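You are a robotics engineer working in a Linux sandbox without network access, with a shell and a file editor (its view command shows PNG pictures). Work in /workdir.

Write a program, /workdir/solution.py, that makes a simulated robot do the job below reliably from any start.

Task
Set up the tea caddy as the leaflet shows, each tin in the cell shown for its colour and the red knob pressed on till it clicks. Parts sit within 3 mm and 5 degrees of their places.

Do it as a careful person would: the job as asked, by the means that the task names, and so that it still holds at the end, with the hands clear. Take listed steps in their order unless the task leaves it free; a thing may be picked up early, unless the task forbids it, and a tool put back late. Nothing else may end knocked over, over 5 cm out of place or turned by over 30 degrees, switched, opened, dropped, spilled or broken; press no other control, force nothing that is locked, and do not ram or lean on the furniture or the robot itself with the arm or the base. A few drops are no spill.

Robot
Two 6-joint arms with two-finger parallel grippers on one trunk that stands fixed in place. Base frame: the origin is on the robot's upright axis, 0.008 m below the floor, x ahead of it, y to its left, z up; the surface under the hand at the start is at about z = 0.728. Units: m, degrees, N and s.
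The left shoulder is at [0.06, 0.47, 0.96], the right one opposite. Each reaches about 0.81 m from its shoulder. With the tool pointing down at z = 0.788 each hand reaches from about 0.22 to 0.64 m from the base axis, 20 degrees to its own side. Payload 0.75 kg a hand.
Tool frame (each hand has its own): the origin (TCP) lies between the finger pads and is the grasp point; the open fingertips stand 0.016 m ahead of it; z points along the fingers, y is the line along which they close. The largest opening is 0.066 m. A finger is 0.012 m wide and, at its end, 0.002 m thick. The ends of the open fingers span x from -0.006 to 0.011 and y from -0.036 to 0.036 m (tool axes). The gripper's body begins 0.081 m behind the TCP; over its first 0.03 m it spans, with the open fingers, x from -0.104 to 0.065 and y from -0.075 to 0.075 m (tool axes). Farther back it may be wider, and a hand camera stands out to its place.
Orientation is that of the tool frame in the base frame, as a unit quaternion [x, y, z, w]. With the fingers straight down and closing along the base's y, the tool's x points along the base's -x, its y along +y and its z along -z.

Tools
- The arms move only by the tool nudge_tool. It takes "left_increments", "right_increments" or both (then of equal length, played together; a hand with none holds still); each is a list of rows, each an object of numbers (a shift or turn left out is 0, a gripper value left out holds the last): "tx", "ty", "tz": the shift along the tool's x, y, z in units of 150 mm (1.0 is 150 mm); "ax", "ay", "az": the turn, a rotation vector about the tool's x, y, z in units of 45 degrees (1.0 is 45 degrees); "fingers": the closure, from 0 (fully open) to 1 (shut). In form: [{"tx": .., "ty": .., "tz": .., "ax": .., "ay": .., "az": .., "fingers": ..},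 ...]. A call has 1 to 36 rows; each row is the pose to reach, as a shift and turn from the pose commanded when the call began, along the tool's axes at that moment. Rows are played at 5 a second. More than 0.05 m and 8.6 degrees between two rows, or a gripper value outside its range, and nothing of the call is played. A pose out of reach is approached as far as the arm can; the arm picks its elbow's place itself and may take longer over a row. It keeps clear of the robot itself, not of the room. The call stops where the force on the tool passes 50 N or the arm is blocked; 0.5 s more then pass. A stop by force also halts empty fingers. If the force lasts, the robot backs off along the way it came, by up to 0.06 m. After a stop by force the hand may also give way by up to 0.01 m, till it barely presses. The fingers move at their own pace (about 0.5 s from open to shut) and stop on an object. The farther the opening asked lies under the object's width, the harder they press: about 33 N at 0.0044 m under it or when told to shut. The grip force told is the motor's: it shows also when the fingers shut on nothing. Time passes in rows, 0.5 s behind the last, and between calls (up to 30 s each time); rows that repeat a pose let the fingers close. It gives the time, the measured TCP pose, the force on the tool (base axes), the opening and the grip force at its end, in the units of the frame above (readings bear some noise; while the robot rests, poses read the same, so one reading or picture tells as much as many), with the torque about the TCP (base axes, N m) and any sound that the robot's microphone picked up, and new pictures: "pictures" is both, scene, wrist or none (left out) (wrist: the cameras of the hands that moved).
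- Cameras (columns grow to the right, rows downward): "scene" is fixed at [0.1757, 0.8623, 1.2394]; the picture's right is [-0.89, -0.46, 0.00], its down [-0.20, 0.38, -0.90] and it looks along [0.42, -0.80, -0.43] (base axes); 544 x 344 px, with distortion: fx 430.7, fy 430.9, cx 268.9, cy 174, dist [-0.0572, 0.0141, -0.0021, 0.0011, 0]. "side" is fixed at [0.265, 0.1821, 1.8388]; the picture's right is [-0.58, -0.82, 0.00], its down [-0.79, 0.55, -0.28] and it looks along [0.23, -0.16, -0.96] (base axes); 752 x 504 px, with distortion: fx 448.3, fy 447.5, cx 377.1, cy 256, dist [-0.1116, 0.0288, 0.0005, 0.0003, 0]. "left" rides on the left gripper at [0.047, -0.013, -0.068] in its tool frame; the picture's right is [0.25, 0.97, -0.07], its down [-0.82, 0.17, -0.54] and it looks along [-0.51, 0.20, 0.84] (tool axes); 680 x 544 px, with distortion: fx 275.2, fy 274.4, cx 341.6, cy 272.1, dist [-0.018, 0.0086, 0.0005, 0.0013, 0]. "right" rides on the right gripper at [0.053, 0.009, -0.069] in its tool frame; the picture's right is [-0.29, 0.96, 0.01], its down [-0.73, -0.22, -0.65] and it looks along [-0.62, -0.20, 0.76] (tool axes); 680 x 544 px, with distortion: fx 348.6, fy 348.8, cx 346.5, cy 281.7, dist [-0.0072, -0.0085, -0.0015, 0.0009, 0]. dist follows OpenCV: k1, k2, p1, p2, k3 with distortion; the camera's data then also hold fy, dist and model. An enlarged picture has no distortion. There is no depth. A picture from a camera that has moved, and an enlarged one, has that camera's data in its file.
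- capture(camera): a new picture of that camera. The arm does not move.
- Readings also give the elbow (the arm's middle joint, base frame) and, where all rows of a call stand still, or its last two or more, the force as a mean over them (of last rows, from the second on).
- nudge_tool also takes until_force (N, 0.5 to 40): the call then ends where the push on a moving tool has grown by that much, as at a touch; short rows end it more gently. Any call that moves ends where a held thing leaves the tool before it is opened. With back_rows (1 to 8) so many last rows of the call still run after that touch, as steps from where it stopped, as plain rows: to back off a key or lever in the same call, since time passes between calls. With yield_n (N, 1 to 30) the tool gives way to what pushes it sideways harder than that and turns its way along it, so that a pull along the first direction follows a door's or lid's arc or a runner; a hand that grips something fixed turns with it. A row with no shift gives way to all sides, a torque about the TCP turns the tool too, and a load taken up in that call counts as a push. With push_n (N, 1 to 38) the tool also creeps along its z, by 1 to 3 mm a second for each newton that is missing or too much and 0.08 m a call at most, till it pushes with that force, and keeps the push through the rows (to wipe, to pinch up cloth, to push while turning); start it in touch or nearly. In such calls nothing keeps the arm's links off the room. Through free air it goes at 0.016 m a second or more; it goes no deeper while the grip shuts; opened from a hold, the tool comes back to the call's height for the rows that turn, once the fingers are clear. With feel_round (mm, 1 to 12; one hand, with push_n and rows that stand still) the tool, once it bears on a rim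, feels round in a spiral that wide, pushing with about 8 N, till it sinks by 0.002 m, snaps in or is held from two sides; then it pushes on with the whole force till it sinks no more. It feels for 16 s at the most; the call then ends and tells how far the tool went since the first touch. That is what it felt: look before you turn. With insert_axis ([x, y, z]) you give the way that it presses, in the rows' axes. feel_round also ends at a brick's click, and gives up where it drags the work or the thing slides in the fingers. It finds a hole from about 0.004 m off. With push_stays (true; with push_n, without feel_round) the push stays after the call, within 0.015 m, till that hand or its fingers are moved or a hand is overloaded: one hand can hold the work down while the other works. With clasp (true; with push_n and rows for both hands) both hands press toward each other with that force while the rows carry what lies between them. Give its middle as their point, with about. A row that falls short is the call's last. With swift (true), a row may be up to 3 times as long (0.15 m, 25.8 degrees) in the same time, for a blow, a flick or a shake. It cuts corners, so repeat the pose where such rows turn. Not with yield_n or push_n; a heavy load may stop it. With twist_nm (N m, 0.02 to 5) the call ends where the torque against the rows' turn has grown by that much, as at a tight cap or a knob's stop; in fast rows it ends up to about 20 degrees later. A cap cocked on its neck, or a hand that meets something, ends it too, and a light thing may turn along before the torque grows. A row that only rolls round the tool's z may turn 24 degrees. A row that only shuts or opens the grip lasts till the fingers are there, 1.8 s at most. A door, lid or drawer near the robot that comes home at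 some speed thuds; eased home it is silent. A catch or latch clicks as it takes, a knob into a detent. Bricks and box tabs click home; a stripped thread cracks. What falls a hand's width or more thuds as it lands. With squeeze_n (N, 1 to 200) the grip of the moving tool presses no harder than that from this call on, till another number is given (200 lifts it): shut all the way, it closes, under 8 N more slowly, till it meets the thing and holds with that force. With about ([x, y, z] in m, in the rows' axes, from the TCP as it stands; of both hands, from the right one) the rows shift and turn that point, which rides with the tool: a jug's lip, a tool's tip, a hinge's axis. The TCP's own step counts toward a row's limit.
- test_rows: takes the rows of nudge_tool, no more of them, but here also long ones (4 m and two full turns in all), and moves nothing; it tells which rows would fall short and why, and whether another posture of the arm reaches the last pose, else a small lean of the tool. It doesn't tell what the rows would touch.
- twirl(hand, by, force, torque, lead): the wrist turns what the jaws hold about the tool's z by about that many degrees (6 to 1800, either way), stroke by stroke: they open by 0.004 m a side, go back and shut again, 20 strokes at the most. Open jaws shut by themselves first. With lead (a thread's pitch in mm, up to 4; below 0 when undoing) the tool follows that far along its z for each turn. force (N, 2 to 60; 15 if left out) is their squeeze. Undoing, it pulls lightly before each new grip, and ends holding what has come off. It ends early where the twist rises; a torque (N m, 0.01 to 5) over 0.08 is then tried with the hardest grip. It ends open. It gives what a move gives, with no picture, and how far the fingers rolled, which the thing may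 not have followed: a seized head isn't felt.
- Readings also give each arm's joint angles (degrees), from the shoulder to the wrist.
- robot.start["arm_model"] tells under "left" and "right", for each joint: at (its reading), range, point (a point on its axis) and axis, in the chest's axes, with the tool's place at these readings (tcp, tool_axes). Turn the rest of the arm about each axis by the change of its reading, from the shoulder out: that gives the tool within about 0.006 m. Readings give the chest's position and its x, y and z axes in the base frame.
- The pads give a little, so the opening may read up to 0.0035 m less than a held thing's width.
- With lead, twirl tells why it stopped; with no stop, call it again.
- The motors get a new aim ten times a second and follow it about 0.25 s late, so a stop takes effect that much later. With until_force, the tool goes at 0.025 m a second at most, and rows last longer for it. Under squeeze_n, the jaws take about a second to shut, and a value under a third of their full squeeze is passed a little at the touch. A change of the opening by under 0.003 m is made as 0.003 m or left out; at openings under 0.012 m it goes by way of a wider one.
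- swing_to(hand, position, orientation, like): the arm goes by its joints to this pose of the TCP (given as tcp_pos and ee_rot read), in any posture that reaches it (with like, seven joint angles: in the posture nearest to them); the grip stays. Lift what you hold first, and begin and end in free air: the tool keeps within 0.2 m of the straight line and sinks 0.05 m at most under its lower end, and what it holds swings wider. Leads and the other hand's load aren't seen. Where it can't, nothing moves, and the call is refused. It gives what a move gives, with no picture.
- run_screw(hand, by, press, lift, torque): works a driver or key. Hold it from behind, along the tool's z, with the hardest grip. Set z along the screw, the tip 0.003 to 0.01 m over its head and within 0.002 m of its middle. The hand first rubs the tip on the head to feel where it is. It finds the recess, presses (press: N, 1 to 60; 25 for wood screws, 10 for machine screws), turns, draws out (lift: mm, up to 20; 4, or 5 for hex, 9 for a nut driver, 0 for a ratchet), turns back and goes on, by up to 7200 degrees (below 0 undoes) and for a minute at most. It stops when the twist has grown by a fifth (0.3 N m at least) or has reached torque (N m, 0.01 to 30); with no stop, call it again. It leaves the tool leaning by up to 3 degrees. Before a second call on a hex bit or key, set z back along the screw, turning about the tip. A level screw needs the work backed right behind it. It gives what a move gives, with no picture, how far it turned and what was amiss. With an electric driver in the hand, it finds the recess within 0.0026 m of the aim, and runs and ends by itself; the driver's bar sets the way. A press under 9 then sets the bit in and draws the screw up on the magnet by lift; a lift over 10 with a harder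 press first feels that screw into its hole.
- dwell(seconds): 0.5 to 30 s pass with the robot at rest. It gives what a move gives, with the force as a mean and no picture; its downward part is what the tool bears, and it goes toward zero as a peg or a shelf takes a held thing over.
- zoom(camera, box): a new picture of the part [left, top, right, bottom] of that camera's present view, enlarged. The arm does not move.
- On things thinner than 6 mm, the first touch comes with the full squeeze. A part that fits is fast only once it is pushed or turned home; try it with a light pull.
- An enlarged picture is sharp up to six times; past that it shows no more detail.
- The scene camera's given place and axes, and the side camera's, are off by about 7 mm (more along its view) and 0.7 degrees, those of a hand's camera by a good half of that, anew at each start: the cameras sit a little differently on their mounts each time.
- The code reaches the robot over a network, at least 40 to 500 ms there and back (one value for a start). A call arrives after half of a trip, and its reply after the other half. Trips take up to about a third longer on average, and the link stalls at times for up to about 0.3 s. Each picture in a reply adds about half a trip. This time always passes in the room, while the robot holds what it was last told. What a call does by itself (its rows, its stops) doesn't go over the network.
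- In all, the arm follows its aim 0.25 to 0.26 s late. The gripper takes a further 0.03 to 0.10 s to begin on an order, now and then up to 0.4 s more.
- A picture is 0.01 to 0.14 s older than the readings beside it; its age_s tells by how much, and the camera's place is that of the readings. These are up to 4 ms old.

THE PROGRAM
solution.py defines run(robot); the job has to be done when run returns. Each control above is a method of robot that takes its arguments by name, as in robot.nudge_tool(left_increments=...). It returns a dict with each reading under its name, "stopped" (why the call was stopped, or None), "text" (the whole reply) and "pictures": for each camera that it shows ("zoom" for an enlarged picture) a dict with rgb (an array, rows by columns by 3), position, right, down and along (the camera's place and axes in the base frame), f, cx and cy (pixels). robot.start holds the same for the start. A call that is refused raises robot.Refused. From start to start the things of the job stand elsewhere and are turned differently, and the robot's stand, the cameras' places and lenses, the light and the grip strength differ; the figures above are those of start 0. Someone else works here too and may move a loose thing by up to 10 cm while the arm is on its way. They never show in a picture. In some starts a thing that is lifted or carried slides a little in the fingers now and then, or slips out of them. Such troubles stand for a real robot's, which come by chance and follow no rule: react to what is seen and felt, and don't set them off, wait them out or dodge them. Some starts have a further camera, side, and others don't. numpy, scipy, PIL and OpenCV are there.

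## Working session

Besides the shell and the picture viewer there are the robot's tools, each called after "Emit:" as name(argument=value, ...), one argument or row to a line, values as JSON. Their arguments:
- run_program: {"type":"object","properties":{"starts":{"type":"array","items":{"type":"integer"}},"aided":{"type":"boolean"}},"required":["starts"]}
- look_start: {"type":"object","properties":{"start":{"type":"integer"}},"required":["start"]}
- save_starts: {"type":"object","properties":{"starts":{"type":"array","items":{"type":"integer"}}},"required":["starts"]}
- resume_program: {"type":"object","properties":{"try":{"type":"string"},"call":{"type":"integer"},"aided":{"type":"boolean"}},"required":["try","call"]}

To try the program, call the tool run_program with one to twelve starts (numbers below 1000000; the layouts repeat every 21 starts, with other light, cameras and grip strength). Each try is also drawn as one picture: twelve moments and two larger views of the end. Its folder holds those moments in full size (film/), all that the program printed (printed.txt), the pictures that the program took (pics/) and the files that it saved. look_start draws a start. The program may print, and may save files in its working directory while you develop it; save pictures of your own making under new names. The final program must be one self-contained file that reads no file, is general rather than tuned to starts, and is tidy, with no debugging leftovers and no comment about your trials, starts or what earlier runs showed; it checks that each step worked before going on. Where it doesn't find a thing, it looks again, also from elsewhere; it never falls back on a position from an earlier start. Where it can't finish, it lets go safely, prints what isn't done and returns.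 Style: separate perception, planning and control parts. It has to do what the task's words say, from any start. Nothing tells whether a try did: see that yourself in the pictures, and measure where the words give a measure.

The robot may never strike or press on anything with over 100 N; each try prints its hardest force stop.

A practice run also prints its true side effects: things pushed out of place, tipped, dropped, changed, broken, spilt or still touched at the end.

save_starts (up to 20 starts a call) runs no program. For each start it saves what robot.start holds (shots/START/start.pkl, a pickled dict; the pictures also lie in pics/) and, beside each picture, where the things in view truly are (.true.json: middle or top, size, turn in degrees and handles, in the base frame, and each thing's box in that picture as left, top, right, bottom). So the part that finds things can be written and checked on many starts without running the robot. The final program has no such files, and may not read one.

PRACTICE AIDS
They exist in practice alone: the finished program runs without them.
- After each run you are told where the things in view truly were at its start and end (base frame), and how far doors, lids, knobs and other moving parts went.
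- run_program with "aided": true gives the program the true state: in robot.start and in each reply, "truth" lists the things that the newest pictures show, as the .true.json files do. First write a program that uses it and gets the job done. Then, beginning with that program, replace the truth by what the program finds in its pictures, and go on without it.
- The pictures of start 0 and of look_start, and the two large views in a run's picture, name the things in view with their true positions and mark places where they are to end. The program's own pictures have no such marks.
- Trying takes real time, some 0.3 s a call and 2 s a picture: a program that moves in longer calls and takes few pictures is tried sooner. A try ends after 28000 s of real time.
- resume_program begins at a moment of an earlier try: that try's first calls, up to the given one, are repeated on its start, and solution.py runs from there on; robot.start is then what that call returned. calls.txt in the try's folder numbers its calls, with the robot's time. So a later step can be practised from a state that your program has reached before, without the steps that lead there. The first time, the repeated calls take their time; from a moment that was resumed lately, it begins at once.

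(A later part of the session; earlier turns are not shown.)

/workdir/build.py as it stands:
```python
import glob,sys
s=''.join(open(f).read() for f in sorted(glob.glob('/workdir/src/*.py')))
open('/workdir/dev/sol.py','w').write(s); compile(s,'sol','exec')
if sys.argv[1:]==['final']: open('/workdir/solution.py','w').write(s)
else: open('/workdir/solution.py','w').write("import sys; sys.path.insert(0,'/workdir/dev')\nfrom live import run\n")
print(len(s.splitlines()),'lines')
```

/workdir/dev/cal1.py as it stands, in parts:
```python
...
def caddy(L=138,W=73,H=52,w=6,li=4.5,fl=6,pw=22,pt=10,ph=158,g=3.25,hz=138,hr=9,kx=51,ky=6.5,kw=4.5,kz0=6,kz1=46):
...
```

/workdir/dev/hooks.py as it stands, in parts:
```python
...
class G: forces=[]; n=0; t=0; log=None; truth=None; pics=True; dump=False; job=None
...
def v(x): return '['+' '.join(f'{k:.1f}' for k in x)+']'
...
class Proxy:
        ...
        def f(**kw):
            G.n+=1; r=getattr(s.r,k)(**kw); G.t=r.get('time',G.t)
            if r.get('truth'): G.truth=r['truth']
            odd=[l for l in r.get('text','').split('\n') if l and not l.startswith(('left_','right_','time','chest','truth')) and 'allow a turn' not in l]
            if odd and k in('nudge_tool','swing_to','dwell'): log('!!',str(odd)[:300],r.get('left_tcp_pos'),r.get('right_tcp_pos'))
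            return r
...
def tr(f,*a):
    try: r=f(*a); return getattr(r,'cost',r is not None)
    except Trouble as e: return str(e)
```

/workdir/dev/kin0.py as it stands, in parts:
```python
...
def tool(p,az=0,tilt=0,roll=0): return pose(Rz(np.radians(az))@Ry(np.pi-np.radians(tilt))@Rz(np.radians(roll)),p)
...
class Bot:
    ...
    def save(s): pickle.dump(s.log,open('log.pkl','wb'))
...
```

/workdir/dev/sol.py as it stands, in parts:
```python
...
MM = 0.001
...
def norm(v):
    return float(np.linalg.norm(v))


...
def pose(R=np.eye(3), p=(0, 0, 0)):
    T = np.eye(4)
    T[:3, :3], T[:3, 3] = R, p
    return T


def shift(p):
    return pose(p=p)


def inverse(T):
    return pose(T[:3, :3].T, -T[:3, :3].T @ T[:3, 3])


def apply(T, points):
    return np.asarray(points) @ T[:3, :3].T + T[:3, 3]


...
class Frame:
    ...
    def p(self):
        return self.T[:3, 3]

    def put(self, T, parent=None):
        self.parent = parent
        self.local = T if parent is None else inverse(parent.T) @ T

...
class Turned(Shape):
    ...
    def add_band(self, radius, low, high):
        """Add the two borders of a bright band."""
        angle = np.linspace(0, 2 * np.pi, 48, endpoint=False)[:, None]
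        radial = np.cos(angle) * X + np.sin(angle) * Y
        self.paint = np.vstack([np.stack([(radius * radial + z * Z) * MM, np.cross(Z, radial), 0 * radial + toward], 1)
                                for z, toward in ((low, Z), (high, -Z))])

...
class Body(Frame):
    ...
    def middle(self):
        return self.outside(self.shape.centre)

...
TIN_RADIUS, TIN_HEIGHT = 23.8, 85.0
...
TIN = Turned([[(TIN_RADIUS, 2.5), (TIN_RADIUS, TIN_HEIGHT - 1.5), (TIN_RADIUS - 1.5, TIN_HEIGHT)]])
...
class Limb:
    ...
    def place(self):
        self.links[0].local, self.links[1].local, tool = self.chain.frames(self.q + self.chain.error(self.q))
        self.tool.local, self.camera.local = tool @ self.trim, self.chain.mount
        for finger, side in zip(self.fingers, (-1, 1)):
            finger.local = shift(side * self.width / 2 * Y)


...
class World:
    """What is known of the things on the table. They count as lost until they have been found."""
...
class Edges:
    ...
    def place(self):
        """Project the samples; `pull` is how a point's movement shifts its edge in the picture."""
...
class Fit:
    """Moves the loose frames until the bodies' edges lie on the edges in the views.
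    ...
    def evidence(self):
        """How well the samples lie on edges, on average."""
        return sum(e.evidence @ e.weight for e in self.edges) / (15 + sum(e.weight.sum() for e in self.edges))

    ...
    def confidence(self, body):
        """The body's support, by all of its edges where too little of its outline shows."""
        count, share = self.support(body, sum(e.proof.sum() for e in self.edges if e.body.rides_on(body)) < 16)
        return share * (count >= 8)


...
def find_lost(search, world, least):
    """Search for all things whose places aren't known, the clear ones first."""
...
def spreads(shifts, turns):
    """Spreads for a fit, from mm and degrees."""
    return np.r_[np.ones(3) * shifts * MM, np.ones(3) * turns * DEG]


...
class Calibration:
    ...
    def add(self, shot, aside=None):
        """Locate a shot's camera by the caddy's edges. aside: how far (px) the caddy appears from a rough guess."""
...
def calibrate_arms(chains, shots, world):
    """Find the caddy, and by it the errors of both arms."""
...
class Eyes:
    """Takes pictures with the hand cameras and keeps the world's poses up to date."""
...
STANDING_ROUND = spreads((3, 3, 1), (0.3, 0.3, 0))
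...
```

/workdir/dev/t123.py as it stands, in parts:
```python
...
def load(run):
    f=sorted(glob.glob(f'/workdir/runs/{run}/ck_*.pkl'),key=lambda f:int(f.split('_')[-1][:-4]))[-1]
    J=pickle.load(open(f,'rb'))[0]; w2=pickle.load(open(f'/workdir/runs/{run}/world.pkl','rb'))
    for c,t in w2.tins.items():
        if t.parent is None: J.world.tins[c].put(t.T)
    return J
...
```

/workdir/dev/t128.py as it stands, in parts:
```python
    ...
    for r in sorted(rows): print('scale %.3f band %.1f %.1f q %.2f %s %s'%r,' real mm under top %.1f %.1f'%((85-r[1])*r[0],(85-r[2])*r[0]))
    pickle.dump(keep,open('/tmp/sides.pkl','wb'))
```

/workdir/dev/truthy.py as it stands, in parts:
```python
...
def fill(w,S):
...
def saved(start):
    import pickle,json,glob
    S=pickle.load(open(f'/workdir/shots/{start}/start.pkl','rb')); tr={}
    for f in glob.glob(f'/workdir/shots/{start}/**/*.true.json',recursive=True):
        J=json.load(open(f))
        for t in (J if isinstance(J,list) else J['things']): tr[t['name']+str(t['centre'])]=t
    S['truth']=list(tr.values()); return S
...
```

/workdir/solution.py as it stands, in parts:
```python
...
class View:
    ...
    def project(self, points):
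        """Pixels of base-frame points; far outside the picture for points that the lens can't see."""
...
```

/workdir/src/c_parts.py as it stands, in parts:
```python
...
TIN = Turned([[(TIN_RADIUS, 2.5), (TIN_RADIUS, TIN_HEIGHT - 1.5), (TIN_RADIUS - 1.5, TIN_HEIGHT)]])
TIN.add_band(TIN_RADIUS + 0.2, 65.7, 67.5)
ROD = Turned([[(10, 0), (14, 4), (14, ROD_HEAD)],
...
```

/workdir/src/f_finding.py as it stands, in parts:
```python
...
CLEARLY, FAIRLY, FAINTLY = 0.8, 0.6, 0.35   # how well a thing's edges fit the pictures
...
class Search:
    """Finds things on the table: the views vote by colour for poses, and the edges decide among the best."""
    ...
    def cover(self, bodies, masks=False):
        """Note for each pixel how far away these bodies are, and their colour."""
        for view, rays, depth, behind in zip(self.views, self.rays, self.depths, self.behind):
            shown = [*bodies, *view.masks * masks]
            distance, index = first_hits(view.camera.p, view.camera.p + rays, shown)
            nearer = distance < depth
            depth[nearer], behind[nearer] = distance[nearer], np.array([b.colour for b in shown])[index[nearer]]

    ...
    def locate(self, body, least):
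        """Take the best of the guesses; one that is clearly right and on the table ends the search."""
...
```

```bash
cd /workdir/dev && cat > t129.py <<'EOF'
from t128 import *
K=pickle.load(open('/tmp/sides.pkl','rb'))
for band in((65.7,67.5),(67.8,69.4)):
    TIN.add_band(TIN_RADIUS+.2,*band); rng=np.random.default_rng(0)
    for k in(.4,1):
        out=[]
        for name,R,view,tin in K:
            T=tin.T; w=World(); w.things=[tin]; w.table=tin.p[2]; E=Eyes(None,w,[R])
            for _ in range(3):
                R.trim=pose(); R.place(); tin.put(shift(rng.normal(0,k*1.5*MM,3)*(1,1,.5))@T)
                r=tr(E.track,[view],{tin:k*STANDING_ROUND},(),.2)
                rel=inverse(R.tool.T)@tin.T@shift(.07*Z); f=Fit([(view,tin)],[tin],{tin:spreads(.01,.001)},(.1,)); R.trim=pose(); R.place()
                out.append((norm((rel-inverse(R.tool.T)@T@shift(.07*Z))[:3,3])/MM,f.confidence(tin),f.evidence(),isinstance(r,str)))
            tin.put(T)
        o=np.array(out); print(band,k,'err pct 50/90/max',np.round(np.percentile(o[:,0],[50,90,100]),2),'>3mm',(o[:,0]>3).sum(),'of',len(o),'conf %.2f min %.2f'%(np.median(o[:,1]),o[:,1].min()),'evid %.2f'%np.median(o[:,2]),'unseen',o[:,3].sum())
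EOF
python3 t129.py; cd ..; grep -n "paint\|\.weight\|evidence()" src/*.py | cut -c1-160; grep -n "CLEARLY\|FAIRLY\|FAINTLY" src/*.py | cut -c1-190; grep -l "loc_" dev/t*.py | tr '\n' ' '; ls runs/*/loc_*.pkl | wc -l
```

```text
(65.7, 67.5) 0.4 err pct 50/90/max [ 0.1  9.8 10.7] >3mm 21 of 126 conf 0.79 min 0.30 evid 0.73 unseen 0.0
(65.7, 67.5) 1 err pct 50/90/max [ 0.1  9.7 14.3] >3mm 21 of 126 conf 0.79 min 0.30 evid 0.73 unseen 0.0
(67.8, 69.4) 0.4 err pct 50/90/max [0.  0.2 0.4] >3mm 0 of 126 conf 0.83 min 0.69 evid 1.27 unseen 0.0
(67.8, 69.4) 1 err pct 50/90/max [0.  0.3 7.7] >3mm 1 of 126 conf 0.83 min 0.43 evid 1.27 unseen 0.0
src/b_shapes.py:56:        self.edges, self.paint = np.reshape(samples, (-1, 3, 3)), np.zeros((0, 3, 3))
src/b_shapes.py:113:        self.paint = np.vstack([np.stack([(radius * radial + z * Z) * MM, np.cross(Z, radial), 0 * radial + toward], 1)
src/e_vision.py:85:        samples = np.vstack([body.shape.paint, body.shape.edge_samples(body.inside(eye))])
src/e_vision.py:99:        behind[keep < len(body.shape.paint)] = -2
src/e_vision.py:112:        self.weight = np.where(behind == -2, 4, 1)   # a tin's band tells which end is up
src/e_vision.py:225:        return sum(e.evidence @ e.weight for e in self.edges) / (15 + sum(e.weight.sum() for e in self.edges))
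src/f_finding.py:193:        return fit.evidence() * (count > 15 and share > 0.35)
src/g_tracking.py:60:            better = shares.min() < least or wide.sum() > shares.sum() + 0.1 or fit.evidence() > 1.15 * best.evidence()
src/g_tracking.py:78:        return fit.evidence(), found
src/g_tracking.py:128:        options = [(1.2 * trial(before, 1)[0].evidence(), before)]
src/g_tracking.py:130:            options.append((fit.evidence() * (fit.confidence(part) > 0.45), found))
src/f_finding.py:17:CLEARLY, FAIRLY, FAINTLY = 0.8, 0.6, 0.35   # how well a thing's edges fit the pictures
src/f_finding.py:248:            if (most > (CLEARLY if body.shape in (TIN, KNOB) else 1.5 * CLEARLY)
src/f_finding.py:372:    for level in (CLEARLY, least) if len(world.missing) > 1 else (least,):
src/f_finding.py:378:                    find_bare_rack(search, body, plates, FAIRLY)
src/g_tracking.py:96:        otherwise = best[:3, 2] @ part.T[:3, 2] < 0.95 and most > max(1.1 * weigh(part.T, spread)[0], FAIRLY)
src/j_skills.py:116:        for reach, least, arm in zip((0.17, 0.3, 0.5), (FAIRLY, FAIRLY, FAINTLY), itertools.cycle(free)):
src/k_job.py:40:        find_lost(Search(views, world), world, FAINTLY if again else FAIRLY)
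dev/t64.py dev/t65.py dev/t78.py dev/t89.py dev/t90.py dev/t91.py dev/t92.py dev/t93.py dev/t94.py dev/t96.py 649
```

```bash
cd /workdir && sed -n '/^def plausibility/,$p' src/f_finding.py | sed -n 1,175p; cat dev/t15.py
```

```text
def plausibility(views, world, body, T):
    """Things seldom stand on their heads, and they neither float nor reach into the table or into one another."""
    ghost = body.copy_at(T)
    skin, core = ghost.outside(body.shape.skin), ghost.outside(body.shape.core)
    others = [other for other in world.known if other is not body]
    gaps = {other: min(other.distance(skin).min(), ghost.distance(other.outside(other.shape.skin)).min())
            for other in others}
    gaps[world.rest] = max(gaps.get(world.rest, 1) - 20 * MM, 0)   # its place is known only roughly
    gap = min(skin[:, 2].min() - world.table, 0 if len(world.missing) > 1 else 1, *gaps.values())
    overlap = sum(np.mean(other.distance(core) < 0) for other in others if other is not world.rest)
    way_up = (0.85 if T[2, 2] < -0.9 else 1) + (0.35 * bore_sign(views, ghost, others) if body.shape is KNOB else 0)
    return np.interp(abs(gap) / MM, (5, 14), (1, 0.5)) * np.interp(overlap, (0.15, 0.5), (1, 0)) * way_up


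def stances_of(body):
    """Groups of poses in which the body can rest over the table's origin, each with the spreads of such a pose."""
    def turned(T, rise=0.0, step=5, middle=0.0, span=180):
        T = shift((rise * MM * Z - apply(T, body.shape.centre) * (1, 1, 0)) * body.scale) @ T
        return [pose(turn(Z * (middle + yaw * DEG))) @ T for yaw in range(-span, span, step)]

    level, round_, askew = spreads((5, 5, 1), (0.1, 0.1, 3)), spreads((5, 5, 1), (0.1, 0.1, 0)), spreads(6, 4)
    if body.shape in (TIN, KNOB):
        radius = TIN_RADIUS if body.shape is TIN else KNOB_RADIUS
        return [([pose()], round_), (turned(LYING, radius, 15), spreads((5, 5, 1), (0.5, 0.5, 8)))]
    if body.shape is ROD:
        return [(turned(LYING, rise, 4), askew) for rise in (ROD_AXIS - 3, 11)]
    if body.shape in (SHORT, LONG, CARD):
        return [(turned(pose(turn(X * np.pi / 2)), PLATE / 2), level), (turned(pose(), span=90), askew)]
    return [(turned(pose(), middle=yaw_of(body.T), span=90), level)]


def find_caddy(search, caddy):
    """A rough pose of the caddy, and how far each picture shows it from there, since the arms aren't calibrated yet."""
    def overlaps(T):
        caddy.put(T)
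        return list(zip(*search.overlaps([caddy], gains, 12)))

    stances = stances_of(caddy)[0][0]
    voted = list(search.peaks(search.scores(caddy, stances), stances))
    gains = search.gains(caddy.colour, voted[0][:3, 3])
    poses = [T @ pose(turn(Z * yaw * DEG)) for T in voted for yaw in range(-40, 41, 4)]
    return overlaps(max(poses, key=lambda T: sum(overlaps(T)[0])))[1]


def find_rack(search, rack, plates):
    """Find the rack by its plates, and which slots hold the long divider and the card while all are there."""
    (stances, spread), before, slots = stances_of(rack)[0], rack.T, search.world.slots
    orders = [[plate.local for plate in plates]]
    if len(plates) == len(slots):
        orders = [[slots[k] for k in order]
                  for order in itertools.permutations(range(5)) if order[0] < order[1] < order[2]]
    kinds = {plate.shape: plate for plate in plates}
    maps = {shape: search.scores(plate, [T @ slots[2] for T in stances]) for shape, plate in kinds.items()}

    def scores(order):
        return np.array([sum(np.roll(maps[plate.shape][k],
                                     -np.round((T @ slot)[:2, 3] / search.STEP).astype(int), (0, 1))
                             for plate, slot in zip(plates, order)) for k, T in enumerate(stances)])

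    def merit(order):
        for plate, slot in zip(plates, order):
            plate.local = slot
        voted = next(search.peaks(scores(order), stances))
        return search.merit(rack, search.polish(rack, voted, search.coverage(rack, plates, voted[:3, 3])), spread)

    if merit(max(sorted(orders, key=lambda order: scores(order).max())[-2:], key=merit)):
        group = [rack, *plates]
        Fit(list(itertools.product(search.views, group)), search.world.known + group,
            {rack: 0.5 * spread, **dict.fromkeys(plates, spreads((10, 0.3, 0.3), 0.2))}, (1, 0.6, 0.3, 0.1))
        search.accept(rack)
    else:
        rack.put(before)


def find_bare_rack(search, rack, plates, least):
    """Plates may have slid in their slots or left them: find the rack by itself, so that each can be sought alone."""
    places = [plate.local for plate in plates]
    for plate in plates:
        plate.put(plate.T)
    search.locate(rack, least)
    for plate, place in zip(plates, places):
        plate.put(rack.T @ place, rack if rack.lost else None)


def find_lost(search, world, least):
    """Search for all things whose places aren't known, the clear ones first."""
    search.cover(world.known)
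    for level in (CLEARLY, least) if len(world.missing) > 1 else (least,):
        for body in world.missing:
            plates = world.group(world.rack)[1:]
            if body is world.rack and plates:
                find_rack(search, body, plates)
                if body.lost and level == least:
                    find_bare_rack(search, body, plates, FAIRLY)
            elif body.parent is None and body is not world.rest:
                search.locate(body, level)
    if world.rest.lost and not world.rod.lost:
        middle, axis = world.rod.at(0, 0, ROD_LENGTH / 2), world.rod.T[:3, 2]
        under = pose(turn(Z * np.arctan2(axis[1], axis[0])), (*middle[:2], world.table))
        search.merit(world.rest, under, spreads((8, 8, 0.5), (0.1, 0.1, 5)))
        search.accept(world.rest)


def round_spots(mask):
    """The middle of each round spot in the mask, and the matrix that maps the unit circle to its outline."""
    count, labels, stats, _ = cv2.connectedComponentsWithStats(mask.astype(np.uint8), connectivity=4)
    for k in range(1, count):
        left, top, width, height, area = stats[k]
        if 30 < area < 8000:
            pixels = np.argwhere(labels[top:top + height, left:left + width] == k)[:, ::-1] + (left, top)
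            outline = 2 * np.linalg.cholesky(np.cov(pixels.T) + np.eye(2) / 12)
            if area > 0.9 * np.pi * np.linalg.det(outline):
                yield pixels.mean(0), outline


def leaflet_lids(view, world):
    """The colours in the leaflet's view from above, back row first and from left to right, and how clear they are."""
    tones = tones_of(view, world)
    wood = np.maximum(resemblance(tones, "oak"), 0.25)
    spots = [spot for colour in ("red", "yellow", "green", "teal", "purple", "black")
             for spot in round_spots(resemblance(tones, colour) > wood)]
    middles = np.array([middle for middle, _ in spots])
    cells = np.array([(column, row, 1) for row in range(2) for column in range(4)])
    patch = np.array([(a, b, 0) for a in (-0.15, 0, 0.15) for b in (-0.15, 0, 0.15)])
    best, most = None, 0.3
    for (first, outline), second in itertools.product(spots, middles):
        across, ray = np.linalg.solve(outline, second - first), view.rays([first])[0]
        right = unit(view.project(view.camera.p + ray + 0.01 * np.cross(ray, Z)) - first)
        if not (2.1 < norm(across) < 3.6 and unit(second - first) @ right > 0.3):
            continue
        axes = np.array([second - first, outline @ (-across[1], across[0])])
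        for cell in cells:
            lattice = np.vstack([axes, first - cell[:2] @ axes])
            gaps = np.linalg.norm(((cells @ lattice)[:, None] - middles) @ np.linalg.inv(axes), axis=2)
            near = gaps.min(1) < 0.35
            if near.sum() < 4 or np.linalg.matrix_rank(cells[near]) < 3:
                continue
            lattice = np.linalg.lstsq(cells[near], middles[gaps.argmin(1)[near]], rcond=None)[0]
            lids = np.median(cv2.remap(tones, np.float32((cells[:, None] + patch) @ lattice), None, cv2.INTER_LINEAR),
                             axis=1)
            lids[:, 2] -= np.median(lids[:, 2]) - 0.1
            likeness = np.array([resemblance(lids, colour) for colour in TIN_COLOURS]).T
            rows, columns = linear_sum_assignment(-likeness)
            if likeness[rows, columns].min() > most:
                best, most = tuple(TIN_COLOURS[k] for k in columns), likeness[rows, columns].min()
    return best, most - 0.3


def read_leaflet(views, world):
    """The order of the tins that the views show most clearly; None if none shows it."""
    votes = Counter()
    for view in views:
        order, clearness = leaflet_lids(view, world)
        votes[order] += clearness
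    return max(votes, key=votes.get)
import sys,pickle,time; from truthy import *
def v(x): return '['+' '.join(f'{k:.1f}' for k in x)+']'
U=spreads(1,1)
_m=Search.merit; M=[]
def mm(s,b,T,sp):
    r=_m(s,b,T,sp); M.append((b.name,r,T[2,2])); return r
Search.merit=mm
def test(f):
    M.clear()
    shots=pickle.load(open(f,'rb'))[0]; st=int(f.split('start')[-1].split('/')[0]) if 'runs' in f else int(f.split('/')[-1][:-4]); tw=fill(World(),saved(st%21))
    t0=time.time(); chains=list({s.limb.chain.name:s.limb.chain for s in shots}.values())
    for c in chains: c.offsets=c.sag=np.zeros(6)
    w=World(); calibrate_arms(chains,shots,w); print('##',st,v(difference(tw.caddy.T,w.caddy.T)/U),'%.3f %.3f'%(w.scale,tw.scale),'%.1fs'%(time.time()-t0),end=' ')
    find_lost(Search([s.view for s in shots],w),w); A=tw.caddy.T@inverse(w.caddy.T)
    for b in w.things[1:]:
        e=min(norm(apply(A,b.p)-t.p) for t in tw.things if t.name==b.name)/MM
        if b.lost or e>5: print(b.name,'LOST' if b.lost else '%.0f'%e,end='; ')
    print('%.1fs'%(time.time()-t0),end=' ')
    print(' '.join(n[:2]+':'+'/'.join('%d'%(100*r) for k,r,z in M if k==n) for n in dict.fromkeys(m[0] for m in M))); return shots,w
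    R=[read_leaflet(s.view,w) for s in shots]; print({''.join(c[0] for c in r):R.count(r) for r in R if r},'%.1fs'%(time.time()-t0))
    return shots,w
if __name__=='__main__':
  for st in sys.argv[1:]: test(st)
```

```bash
cd /workdir/dev && sed -n '/    def merit/,/^def /p' ../src/f_finding.py | head -75; cat > t130.py <<'EOF'
from hooks import *
import os
G.log=open(os.devnull,'w'); G.pics=False
M=[]; _m=Search.merit
def mm(s,b,T,sp):
    r=_m(s,b,T,sp); M.append((r,b.T)); return r
Search.merit=mm
F=sorted(glob.glob('/workdir/runs/0[3-7]*/loc_*.pkl'))[int(sys.argv[1])::2]; out=[]
for f in F:
    res=[]
    for band in((65.7,67.5),(67.8,69.4)):
        try: views,b,w,T=pickle.load(open(f,'rb'))
        except Exception: break
        if 'tin' not in b.name: break
        for t in w.tins.values(): t.shape=TIN
        TIN.add_band(TIN_RADIUS+.2,*band); M.clear(); b.put(T); b.lost=True
        try:
            s=Search(views,w,np.array([*b.middle[:2],w.table]),(.25,.25)); s.cover(w.known); s.locate(b,FAIRLY)
        except Exception as e: print(f,repr(e)[:60]); break
        same=max([r for r,A in M if A[:3,2]@b.T[:3,2]>.9],default=0); rival=max([r for r,A in M if A[:3,2]@b.T[:3,2]<.5],default=0)
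        res.append((b.lost,b.T,b.middle,same,rival))
    if len(res)==2: out.append((f,res))
pickle.dump(out,open(f'/tmp/loc{sys.argv[1]}.pkl','wb')); print(len(out))
EOF
(timeout 560 python3 t130.py 0 & timeout 560 python3 t130.py 1; wait) 2>&1 | tail -20
```

```text
    def merit(self, body, T, spread):
        """Fit the body, with what it carries, from this pose on; 0 unless its edges are there."""
        group = self.world.group(body)
        body.put(T)
        fit = Fit(list(itertools.product(self.views, group)),
                  [b for b in self.world.things if not b.lost or b in group],
                  {body: spread_about(body, shift(body.middle), spread)}, (1, 0.6, 0.3, 0.1))
        count, share = fit.support()
        return fit.evidence() * (count > 15 and share > 0.35)

    def accept(self, body):
        sunk = max(self.world.table - body.bottom, 0)
        body.put(shift(sunk * Z) @ body.T, self.world.carrier_of(body))
        for b in self.world.group(body):
            b.lost = False
        self.cover(self.world.group(body))

    def tumbled(self, body):
        """Poses for a thing that has come to rest on others: the caddy tilted, or a part in any way."""
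        likeness = list(self.likeness(body.colour))
        cloud = np.array([np.maximum(self.share(likeness, level) - 0.4, 0) * self.allowed for level in range(26)])
        cloud = gaussian_filter(cloud, 0.35 * body.shape.radius / self.STEP, mode="constant")
        level, *cell = np.unravel_index(np.argmax(cloud), cloud.shape)
        point = np.r_[self.grid[tuple(cell)], self.world.table + (level + 0.5) * self.STEP]
        score = self.coverage(body, [body], point)
        turns = Rotation.random(400, 0)
        if body.shape is CADDY:
            turns = Rotation.from_rotvec(0.2 * turns.as_rotvec()) * Rotation.from_rotvec(-Z * np.pi / 2)
        poses = [pose(R, point) @ shift(-body.shape.centre * body.scale) for R in turns.as_matrix()]
        for count, steps in ((16, (24, 12)), (6, (24, 12, 12, 6)), (3, (12, 6, 6, 3, 3))):
            poses = [self.polish(body, T, score, range(6), steps) for T in sorted(poses, key=score)[-count:]]
        return [T for T in poses if score(T) > 0]

    def guesses(self, body):
        """Batches of poses, their spreads and the lead that they need: on the table, then in a seat or anywhere."""
        def on_table(stances, spread):
            scores = self.scores(body, stances) * self.allowed
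            for T in self.peaks(scores, stances) if scores.max() > 0.08 else ():
                if body.shape not in (TIN, KNOB):
                    T = self.polish(body, T, self.coverage(body, [body], apply(T, body.shape.centre)))
                yield T, spread

        seats = [(T, spreads((3, 3, 1), 0.5)) for T in self.world.vacancies(body)]
        for batch in itertools.zip_longest(*itertools.starmap(on_table, stances_of(body))):
            yield 1.02, filter(None, batch)
        if body.shape is not RACK:
            yield 1.1, seats + [(T, spreads(4, 5)) for T in self.tumbled(body)]

    def locate(self, body, least):
        """Take the best of the guesses; one that is clearly right and on the table ends the search."""
        def weigh(T, spread):
            merit = self.merit(body, T, spread) * plausibility(self.views, self.world, body, body.T)
            alike, shown = self.votes(likeness, self.sights(body.outside(body.shape.core)))
            return merit * min(4 * alike.sum() / (1 + shown.sum()), 1)

        before, best, most, likeness = body.T, None, 0, list(self.likeness(body.colour))
        for margin, batch in self.guesses(body):
            least = max(least, margin * most)
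            for guess, spread in batch:
                for T in [guess] if body.shape in (CADDY, RACK) else [guess, body.flipped(guess)]:
                    merit = weigh(T, spread)
                    if merit > max(1.02 * most, least):
                        best, most = body.T, merit
            if (most > (CLEARLY if body.shape in (TIN, KNOB) else 1.5 * CLEARLY)
                    and not self.world.carrier_of(body.copy_at(best))):
                break
        if most and body.shape is CARD:
            best = max((best, body.flipped(best)), key=lambda T: self.heading(body.copy_at(T)) + 2 * (T is best))
        body.put(best if most else before)
        if most:
            self.accept(body)

    def heading(self, card):
        """Above 0 where the views show lettering across the card's top, and below 0 where they show it blank."""
        rows = np.array([[(x, 0, z * CARD_HEIGHT) for x in range(-36, 37, 4)] for z in (0.74, 0.79, 0.84, 0.89)])
94
112
```

```bash
cd /workdir/dev && cat > t131.py <<'EOF'
from hooks import *
import os
O=sorted(pickle.load(open('/tmp/loc0.pkl','rb'))+pickle.load(open('/tmp/loc1.pkl','rb')),key=lambda o:o[0]); print(len(O)); ims=[]
for k in(0,1):
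    L=np.array([(r[k][3],r[k][3]/(r[k][4]+1e-3)) for f,r in O if not r[k][0] and abs(r[k][1][2,2])<.5]); S=np.array([(r[k][3],r[k][3]/(r[k][4]+1e-3)) for f,r in O if not r[k][0] and abs(r[k][1][2,2])>.5])
    print('old new'.split()[k],'lost',sum(r[k][0] for f,r in O),'lying',len(L),'merit',np.round(np.percentile(L[:,0],[5,50]),2).tolist(),'lead',np.round(np.percentile(L[:,1],[5,25,50]),2).tolist(),'standing',len(S),np.round(np.percentile(S[:,0],[5,50]),2).tolist(),np.round(np.percentile(S[:,1],[5,25,50]),2).tolist())
for f,(a,b) in O:
    if a[0]!=b[0] or not a[0] and (a[1][:3,2]@b[1][:3,2]<.95 or norm(a[2]-b[2])>.005):
        print(f[14:],*[('LOST' if x[0] else v(x[2]/MM)+v(x[1][:3,2]*10))+' %.2f %.2f |'%x[3:] for x in(a,b)])
EOF
python3 t131.py
```

```text
206
old lost 29 lying 79 merit [0.89, 1.1] lead [1.16, 1.36, 1.42] standing 98 [0.78, 0.94] [1.09, 1.17, 1.24]
new lost 28 lying 79 merit [0.92, 1.16] lead [1.32, 1.5, 1.62] standing 99 [0.8, 0.96] [1.12, 1.21, 1.3]
059_start360/loc_0494.pkl LOST 0.58 0.53 | [524.6 -124.9 755.8][-0.0 0.0 10.0] 0.60 0.57 |
068_start8/loc_0129.pkl [514.7 -61.8 754.7][-0.0 0.0 -10.0] 0.80 0.62 | [514.1 -60.4 754.9][0.0 -0.0 10.0] 0.98 0.82 |
```

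```bash
cd /workdir && sed -i 's/TIN.add_band(TIN_RADIUS + 0.2, 65.7, 67.5)/TIN.add_band(TIN_RADIUS + 0.2, 67.8, 69.4)/' src/c_parts.py && python3 build.py && cp bak/solution_071.py solution.py && cd dev && cat > t132.py <<'EOF'
from hooks import *
from PIL import Image
views,b,w,T=pickle.load(open('/workdir/runs/068_start8/loc_0129.pkl','rb')); print(b.name,v(b.T[:3,2]*10),len(views))
W=Image.new('RGB',(1350,450))
for i,x in enumerate(views[:3]):
    c=x.project(np.array([.5145,-.061,.7548])); W.paste(Image.fromarray(x.rgb).crop((*(c-65).astype(int),*(c+65).astype(int))).resize((450,450),Image.BICUBIC),(450*i,0))
W.save('/workdir/v/a.png')
EOF
python3 t132.py; sed -n 20,50p ../src/k_job.py; ls ../runs/*/shots.pkl | wc -l
```

```text
3184 lines
red tin [-0.0 0.0 -10.0] 3
        world, again = self.world, len(self.shots) // (2 * len(SURVEY))
        aside = 0.05 * bool(again) * turn(Z * 2.1 * again) @ X
        for arm in self.arms:
            self.rig.reset_aim(arm)
        for arm in sorted(self.arms, key=lambda a: -a.tool.p[2]):
            self.retire(arm)
        for arm in self.arms:
            for eye, target, roll, width in SURVEY:
                self.look_from(arm, eye + aside / 2, target + 2 * aside[:2], roll, width * MM)
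                self.shots.append(self.eyes.shot(arm))
            self.retire(arm)
        shots = self.shots[-4 * len(SURVEY):]
        if world.caddy.lost and not self.surveyed:
            for arm in self.arms:
                calibrate_mount(arm.chain, [shot for shot in shots if shot.limb.chain is arm.chain])
            calibrate_arms([arm.chain for arm in self.arms], shots, world)
        for arm in self.arms:
            arm.place()
        views = [shot.view for shot in shots]
        self.order = self.order or read_leaflet(views, world)
        find_lost(Search(views, world), world, FAINTLY if again else FAIRLY)
        if world.missing or not self.order:
            raise Trouble(f"the {world.missing[0].name if world.missing else 'leaflet'} isn't found")
        self.shots, self.surveyed = [], True

    # ---- keeping the caddy within reach ----

    def lay_rod_aside(self, body, room):
        """Lay the rod elsewhere if it leaves the body less than so much room."""
        rod = self.world.rod
        if rod.parent is None and body.distance(rod.outside(ROD.skin)).min() < room:
226
```

View /workdir/v/a.png

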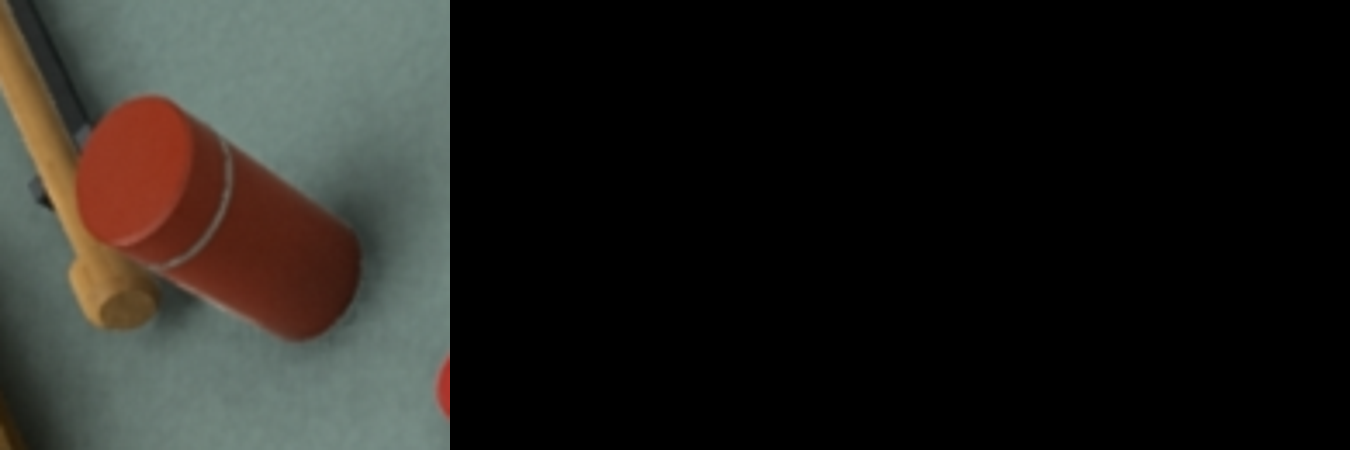

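```bash
cd /workdir/dev && cat > t133.py <<'EOF'
from hooks import *
import os
G.log=open(os.devnull,'w'); G.pics=False
F=sorted(glob.glob('/workdir/runs/0[4-7]*/shots.pkl'))[::-1]; seen=set(); F=[f for f in F if not (f.split('start')[1] in seen or seen.add(f.split('start')[1]))][:56][int(sys.argv[1])::2]; E=[]
for f in F:
    shots=pickle.load(open(f,'rb'))[0]; st=int(f.split('start')[-1].split('/')[0]); tw=fill(World(),saved(st%21))
    chains=list({s.limb.chain.name:s.limb.chain for s in shots}.values())
    for c in chains: c.offsets=c.sag=np.zeros(6)
    w=World(); calibrate_arms(chains,shots,w); find_lost(Search([s.view for s in shots],w),w,FAIRLY); A=tw.caddy.T@inverse(w.caddy.T)
    for c,b in w.tins.items():
        e=norm(apply(A,b.middle)-tw.tins[c].middle)/MM; E.append(e)
        if b.lost or e>6 or not b.upright: print(f[14:-10],b.name,'LOST' if b.lost else '%.0f up %.1f'%(e,b.T[2,2]),flush=True)
print(len(F),'surveys',np.percentile(E,[50,90,100]))
EOF
(timeout 570 python3 t133.py 0 & timeout 570 python3 t133.py 1; wait) 2>&1 | tail -30
```

```text
(no output)
```

```bash
cd /workdir/dev && sed -i 's/\[:56\]/[:30]/; s/^    for c,b in w.tins.items():/    print(st,end=" ",flush=True)\n    for c,b in w.tins.items():/' t133.py && export OMP_NUM_THREADS=1 OPENBLAS_NUM_THREADS=1 && time (timeout 570 python3 t133.py 0 > /tmp/s0.txt 2>&1 & timeout 570 python3 t133.py 1 > /tmp/s1.txt 2>&1; wait); cat /tmp/s0.txt; echo; cat /tmp/s1.txt
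```

```text
19 1 8 11 398 396 394 404 402 371 369 367 365 363 361 15 surveys [1.9 3.6 4.9]

18 16 4 410 397 395 405 403 401 370 368 366 364 362 360 15 surveys [1.9 3.6 5.1]
real	6m29.521s
user	12m37.493s
sys	0m1.414s
```

```bash
cd /workdir && sed -n '/def lower_tin/,/# ---- the handle/p' src/k_job.py | head -100
echo '{}' > dev/plan.json; python3 build.py final && python3 -m py_compile solution.py && cp solution.py bak/solution_072.py && cp -r src bak/26 && diff bak/solution_071.py solution.py
```

```text
    def lower_tin(self, tin, cell):
        arm, caddy, rig = self.hand_for(tin), self.world.caddy, self.rig
        inside = self.off_middle(tin, cell) < 15 * MM
        target = Station(spun(caddy.T @ cell), (TIN_HEIGHT * tin.scale + 20) * MM * Z, thickness_of(tin) + 8 * MM)
        move = self.plan_small(arm, tin, target)
        seat = inverse(caddy.T) @ move.poses[-1]
        focus = apply(move.poses[-1], corners((-18, -18, 55), (18, 18, TIN_HEIGHT)) * MM * tin.scale)

        def goal(rise):
            return shift(rise * Z) @ caddy.T @ seat @ inverse(tin.local)

        (self.pick if inside else self.fetch)(move)
        self.post_watcher(move, focus)
        if not inside:
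            self.align(arm, focus)
            for rise in (target.way_out[2] - 5 * MM, RIM * MM):
                rig.settle(arm, goal(rise), 2.5 * MM, tin.local[:3, 3])
        rig.settle(arm, goal(7 * MM), 2.5 * MM, tin.local[:3, 3])
        self.align(arm, focus, [tin])
        for within in np.geomspace(0.8, 2, 9) * MM:
            rig.follow({arm: arm.line(goal(2 * MM))})
            if norm(difference(shift(2 * MM * Z) @ caddy.T @ seat, tin.T)[:3] * (1, 1, 0.5)) < within:
                break
        self.leave_seated(move, seat, IN_CELL)

    def check_tins(self, limits):
        """Measure all the tins, since later work may have shifted one; each round has its limit (mm)."""
        caddy, tins = self.world.caddy, [self.world.tins[colour] for colour in self.order]
        cells = dict(zip(tins, self.world.seats(TIN)))
        for tin in sorted(tins, key=lambda tin: not self.holder_of(tin)):
            if self.off_middle(tin, cells[tin]) > 15 * MM:
                self.stand_in(tin, cells[tin])
        for limit in limits:
            lids = np.array([tin.at(0, 0, TIN_HEIGHT + 2) for tin in tins])
            for arm in self.arms:
                self.watch(arm, lids, 0.26, 50, self.rig.other(arm).bodies)
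            self.eyes.track(self.eyes.views(self.left, lids) + self.eyes.views(self.right, lids),
                            {caddy: PUSHED, **dict.fromkeys(tins, 0.5 * IN_CELL)}, tins)
            shifted = [tin for tin in tins if self.off_middle(tin, cells[tin]) > limit * MM]
            for tin in shifted:
                self.stand_in(tin, cells[tin])
            if not shifted:
                return

    # ---- the handle ----
3184 lines
350c350
< TIN.add_band(TIN_RADIUS + 0.2, 65.7, 67.5)
---
> TIN.add_band(TIN_RADIUS + 0.2, 67.8, 69.4)
```

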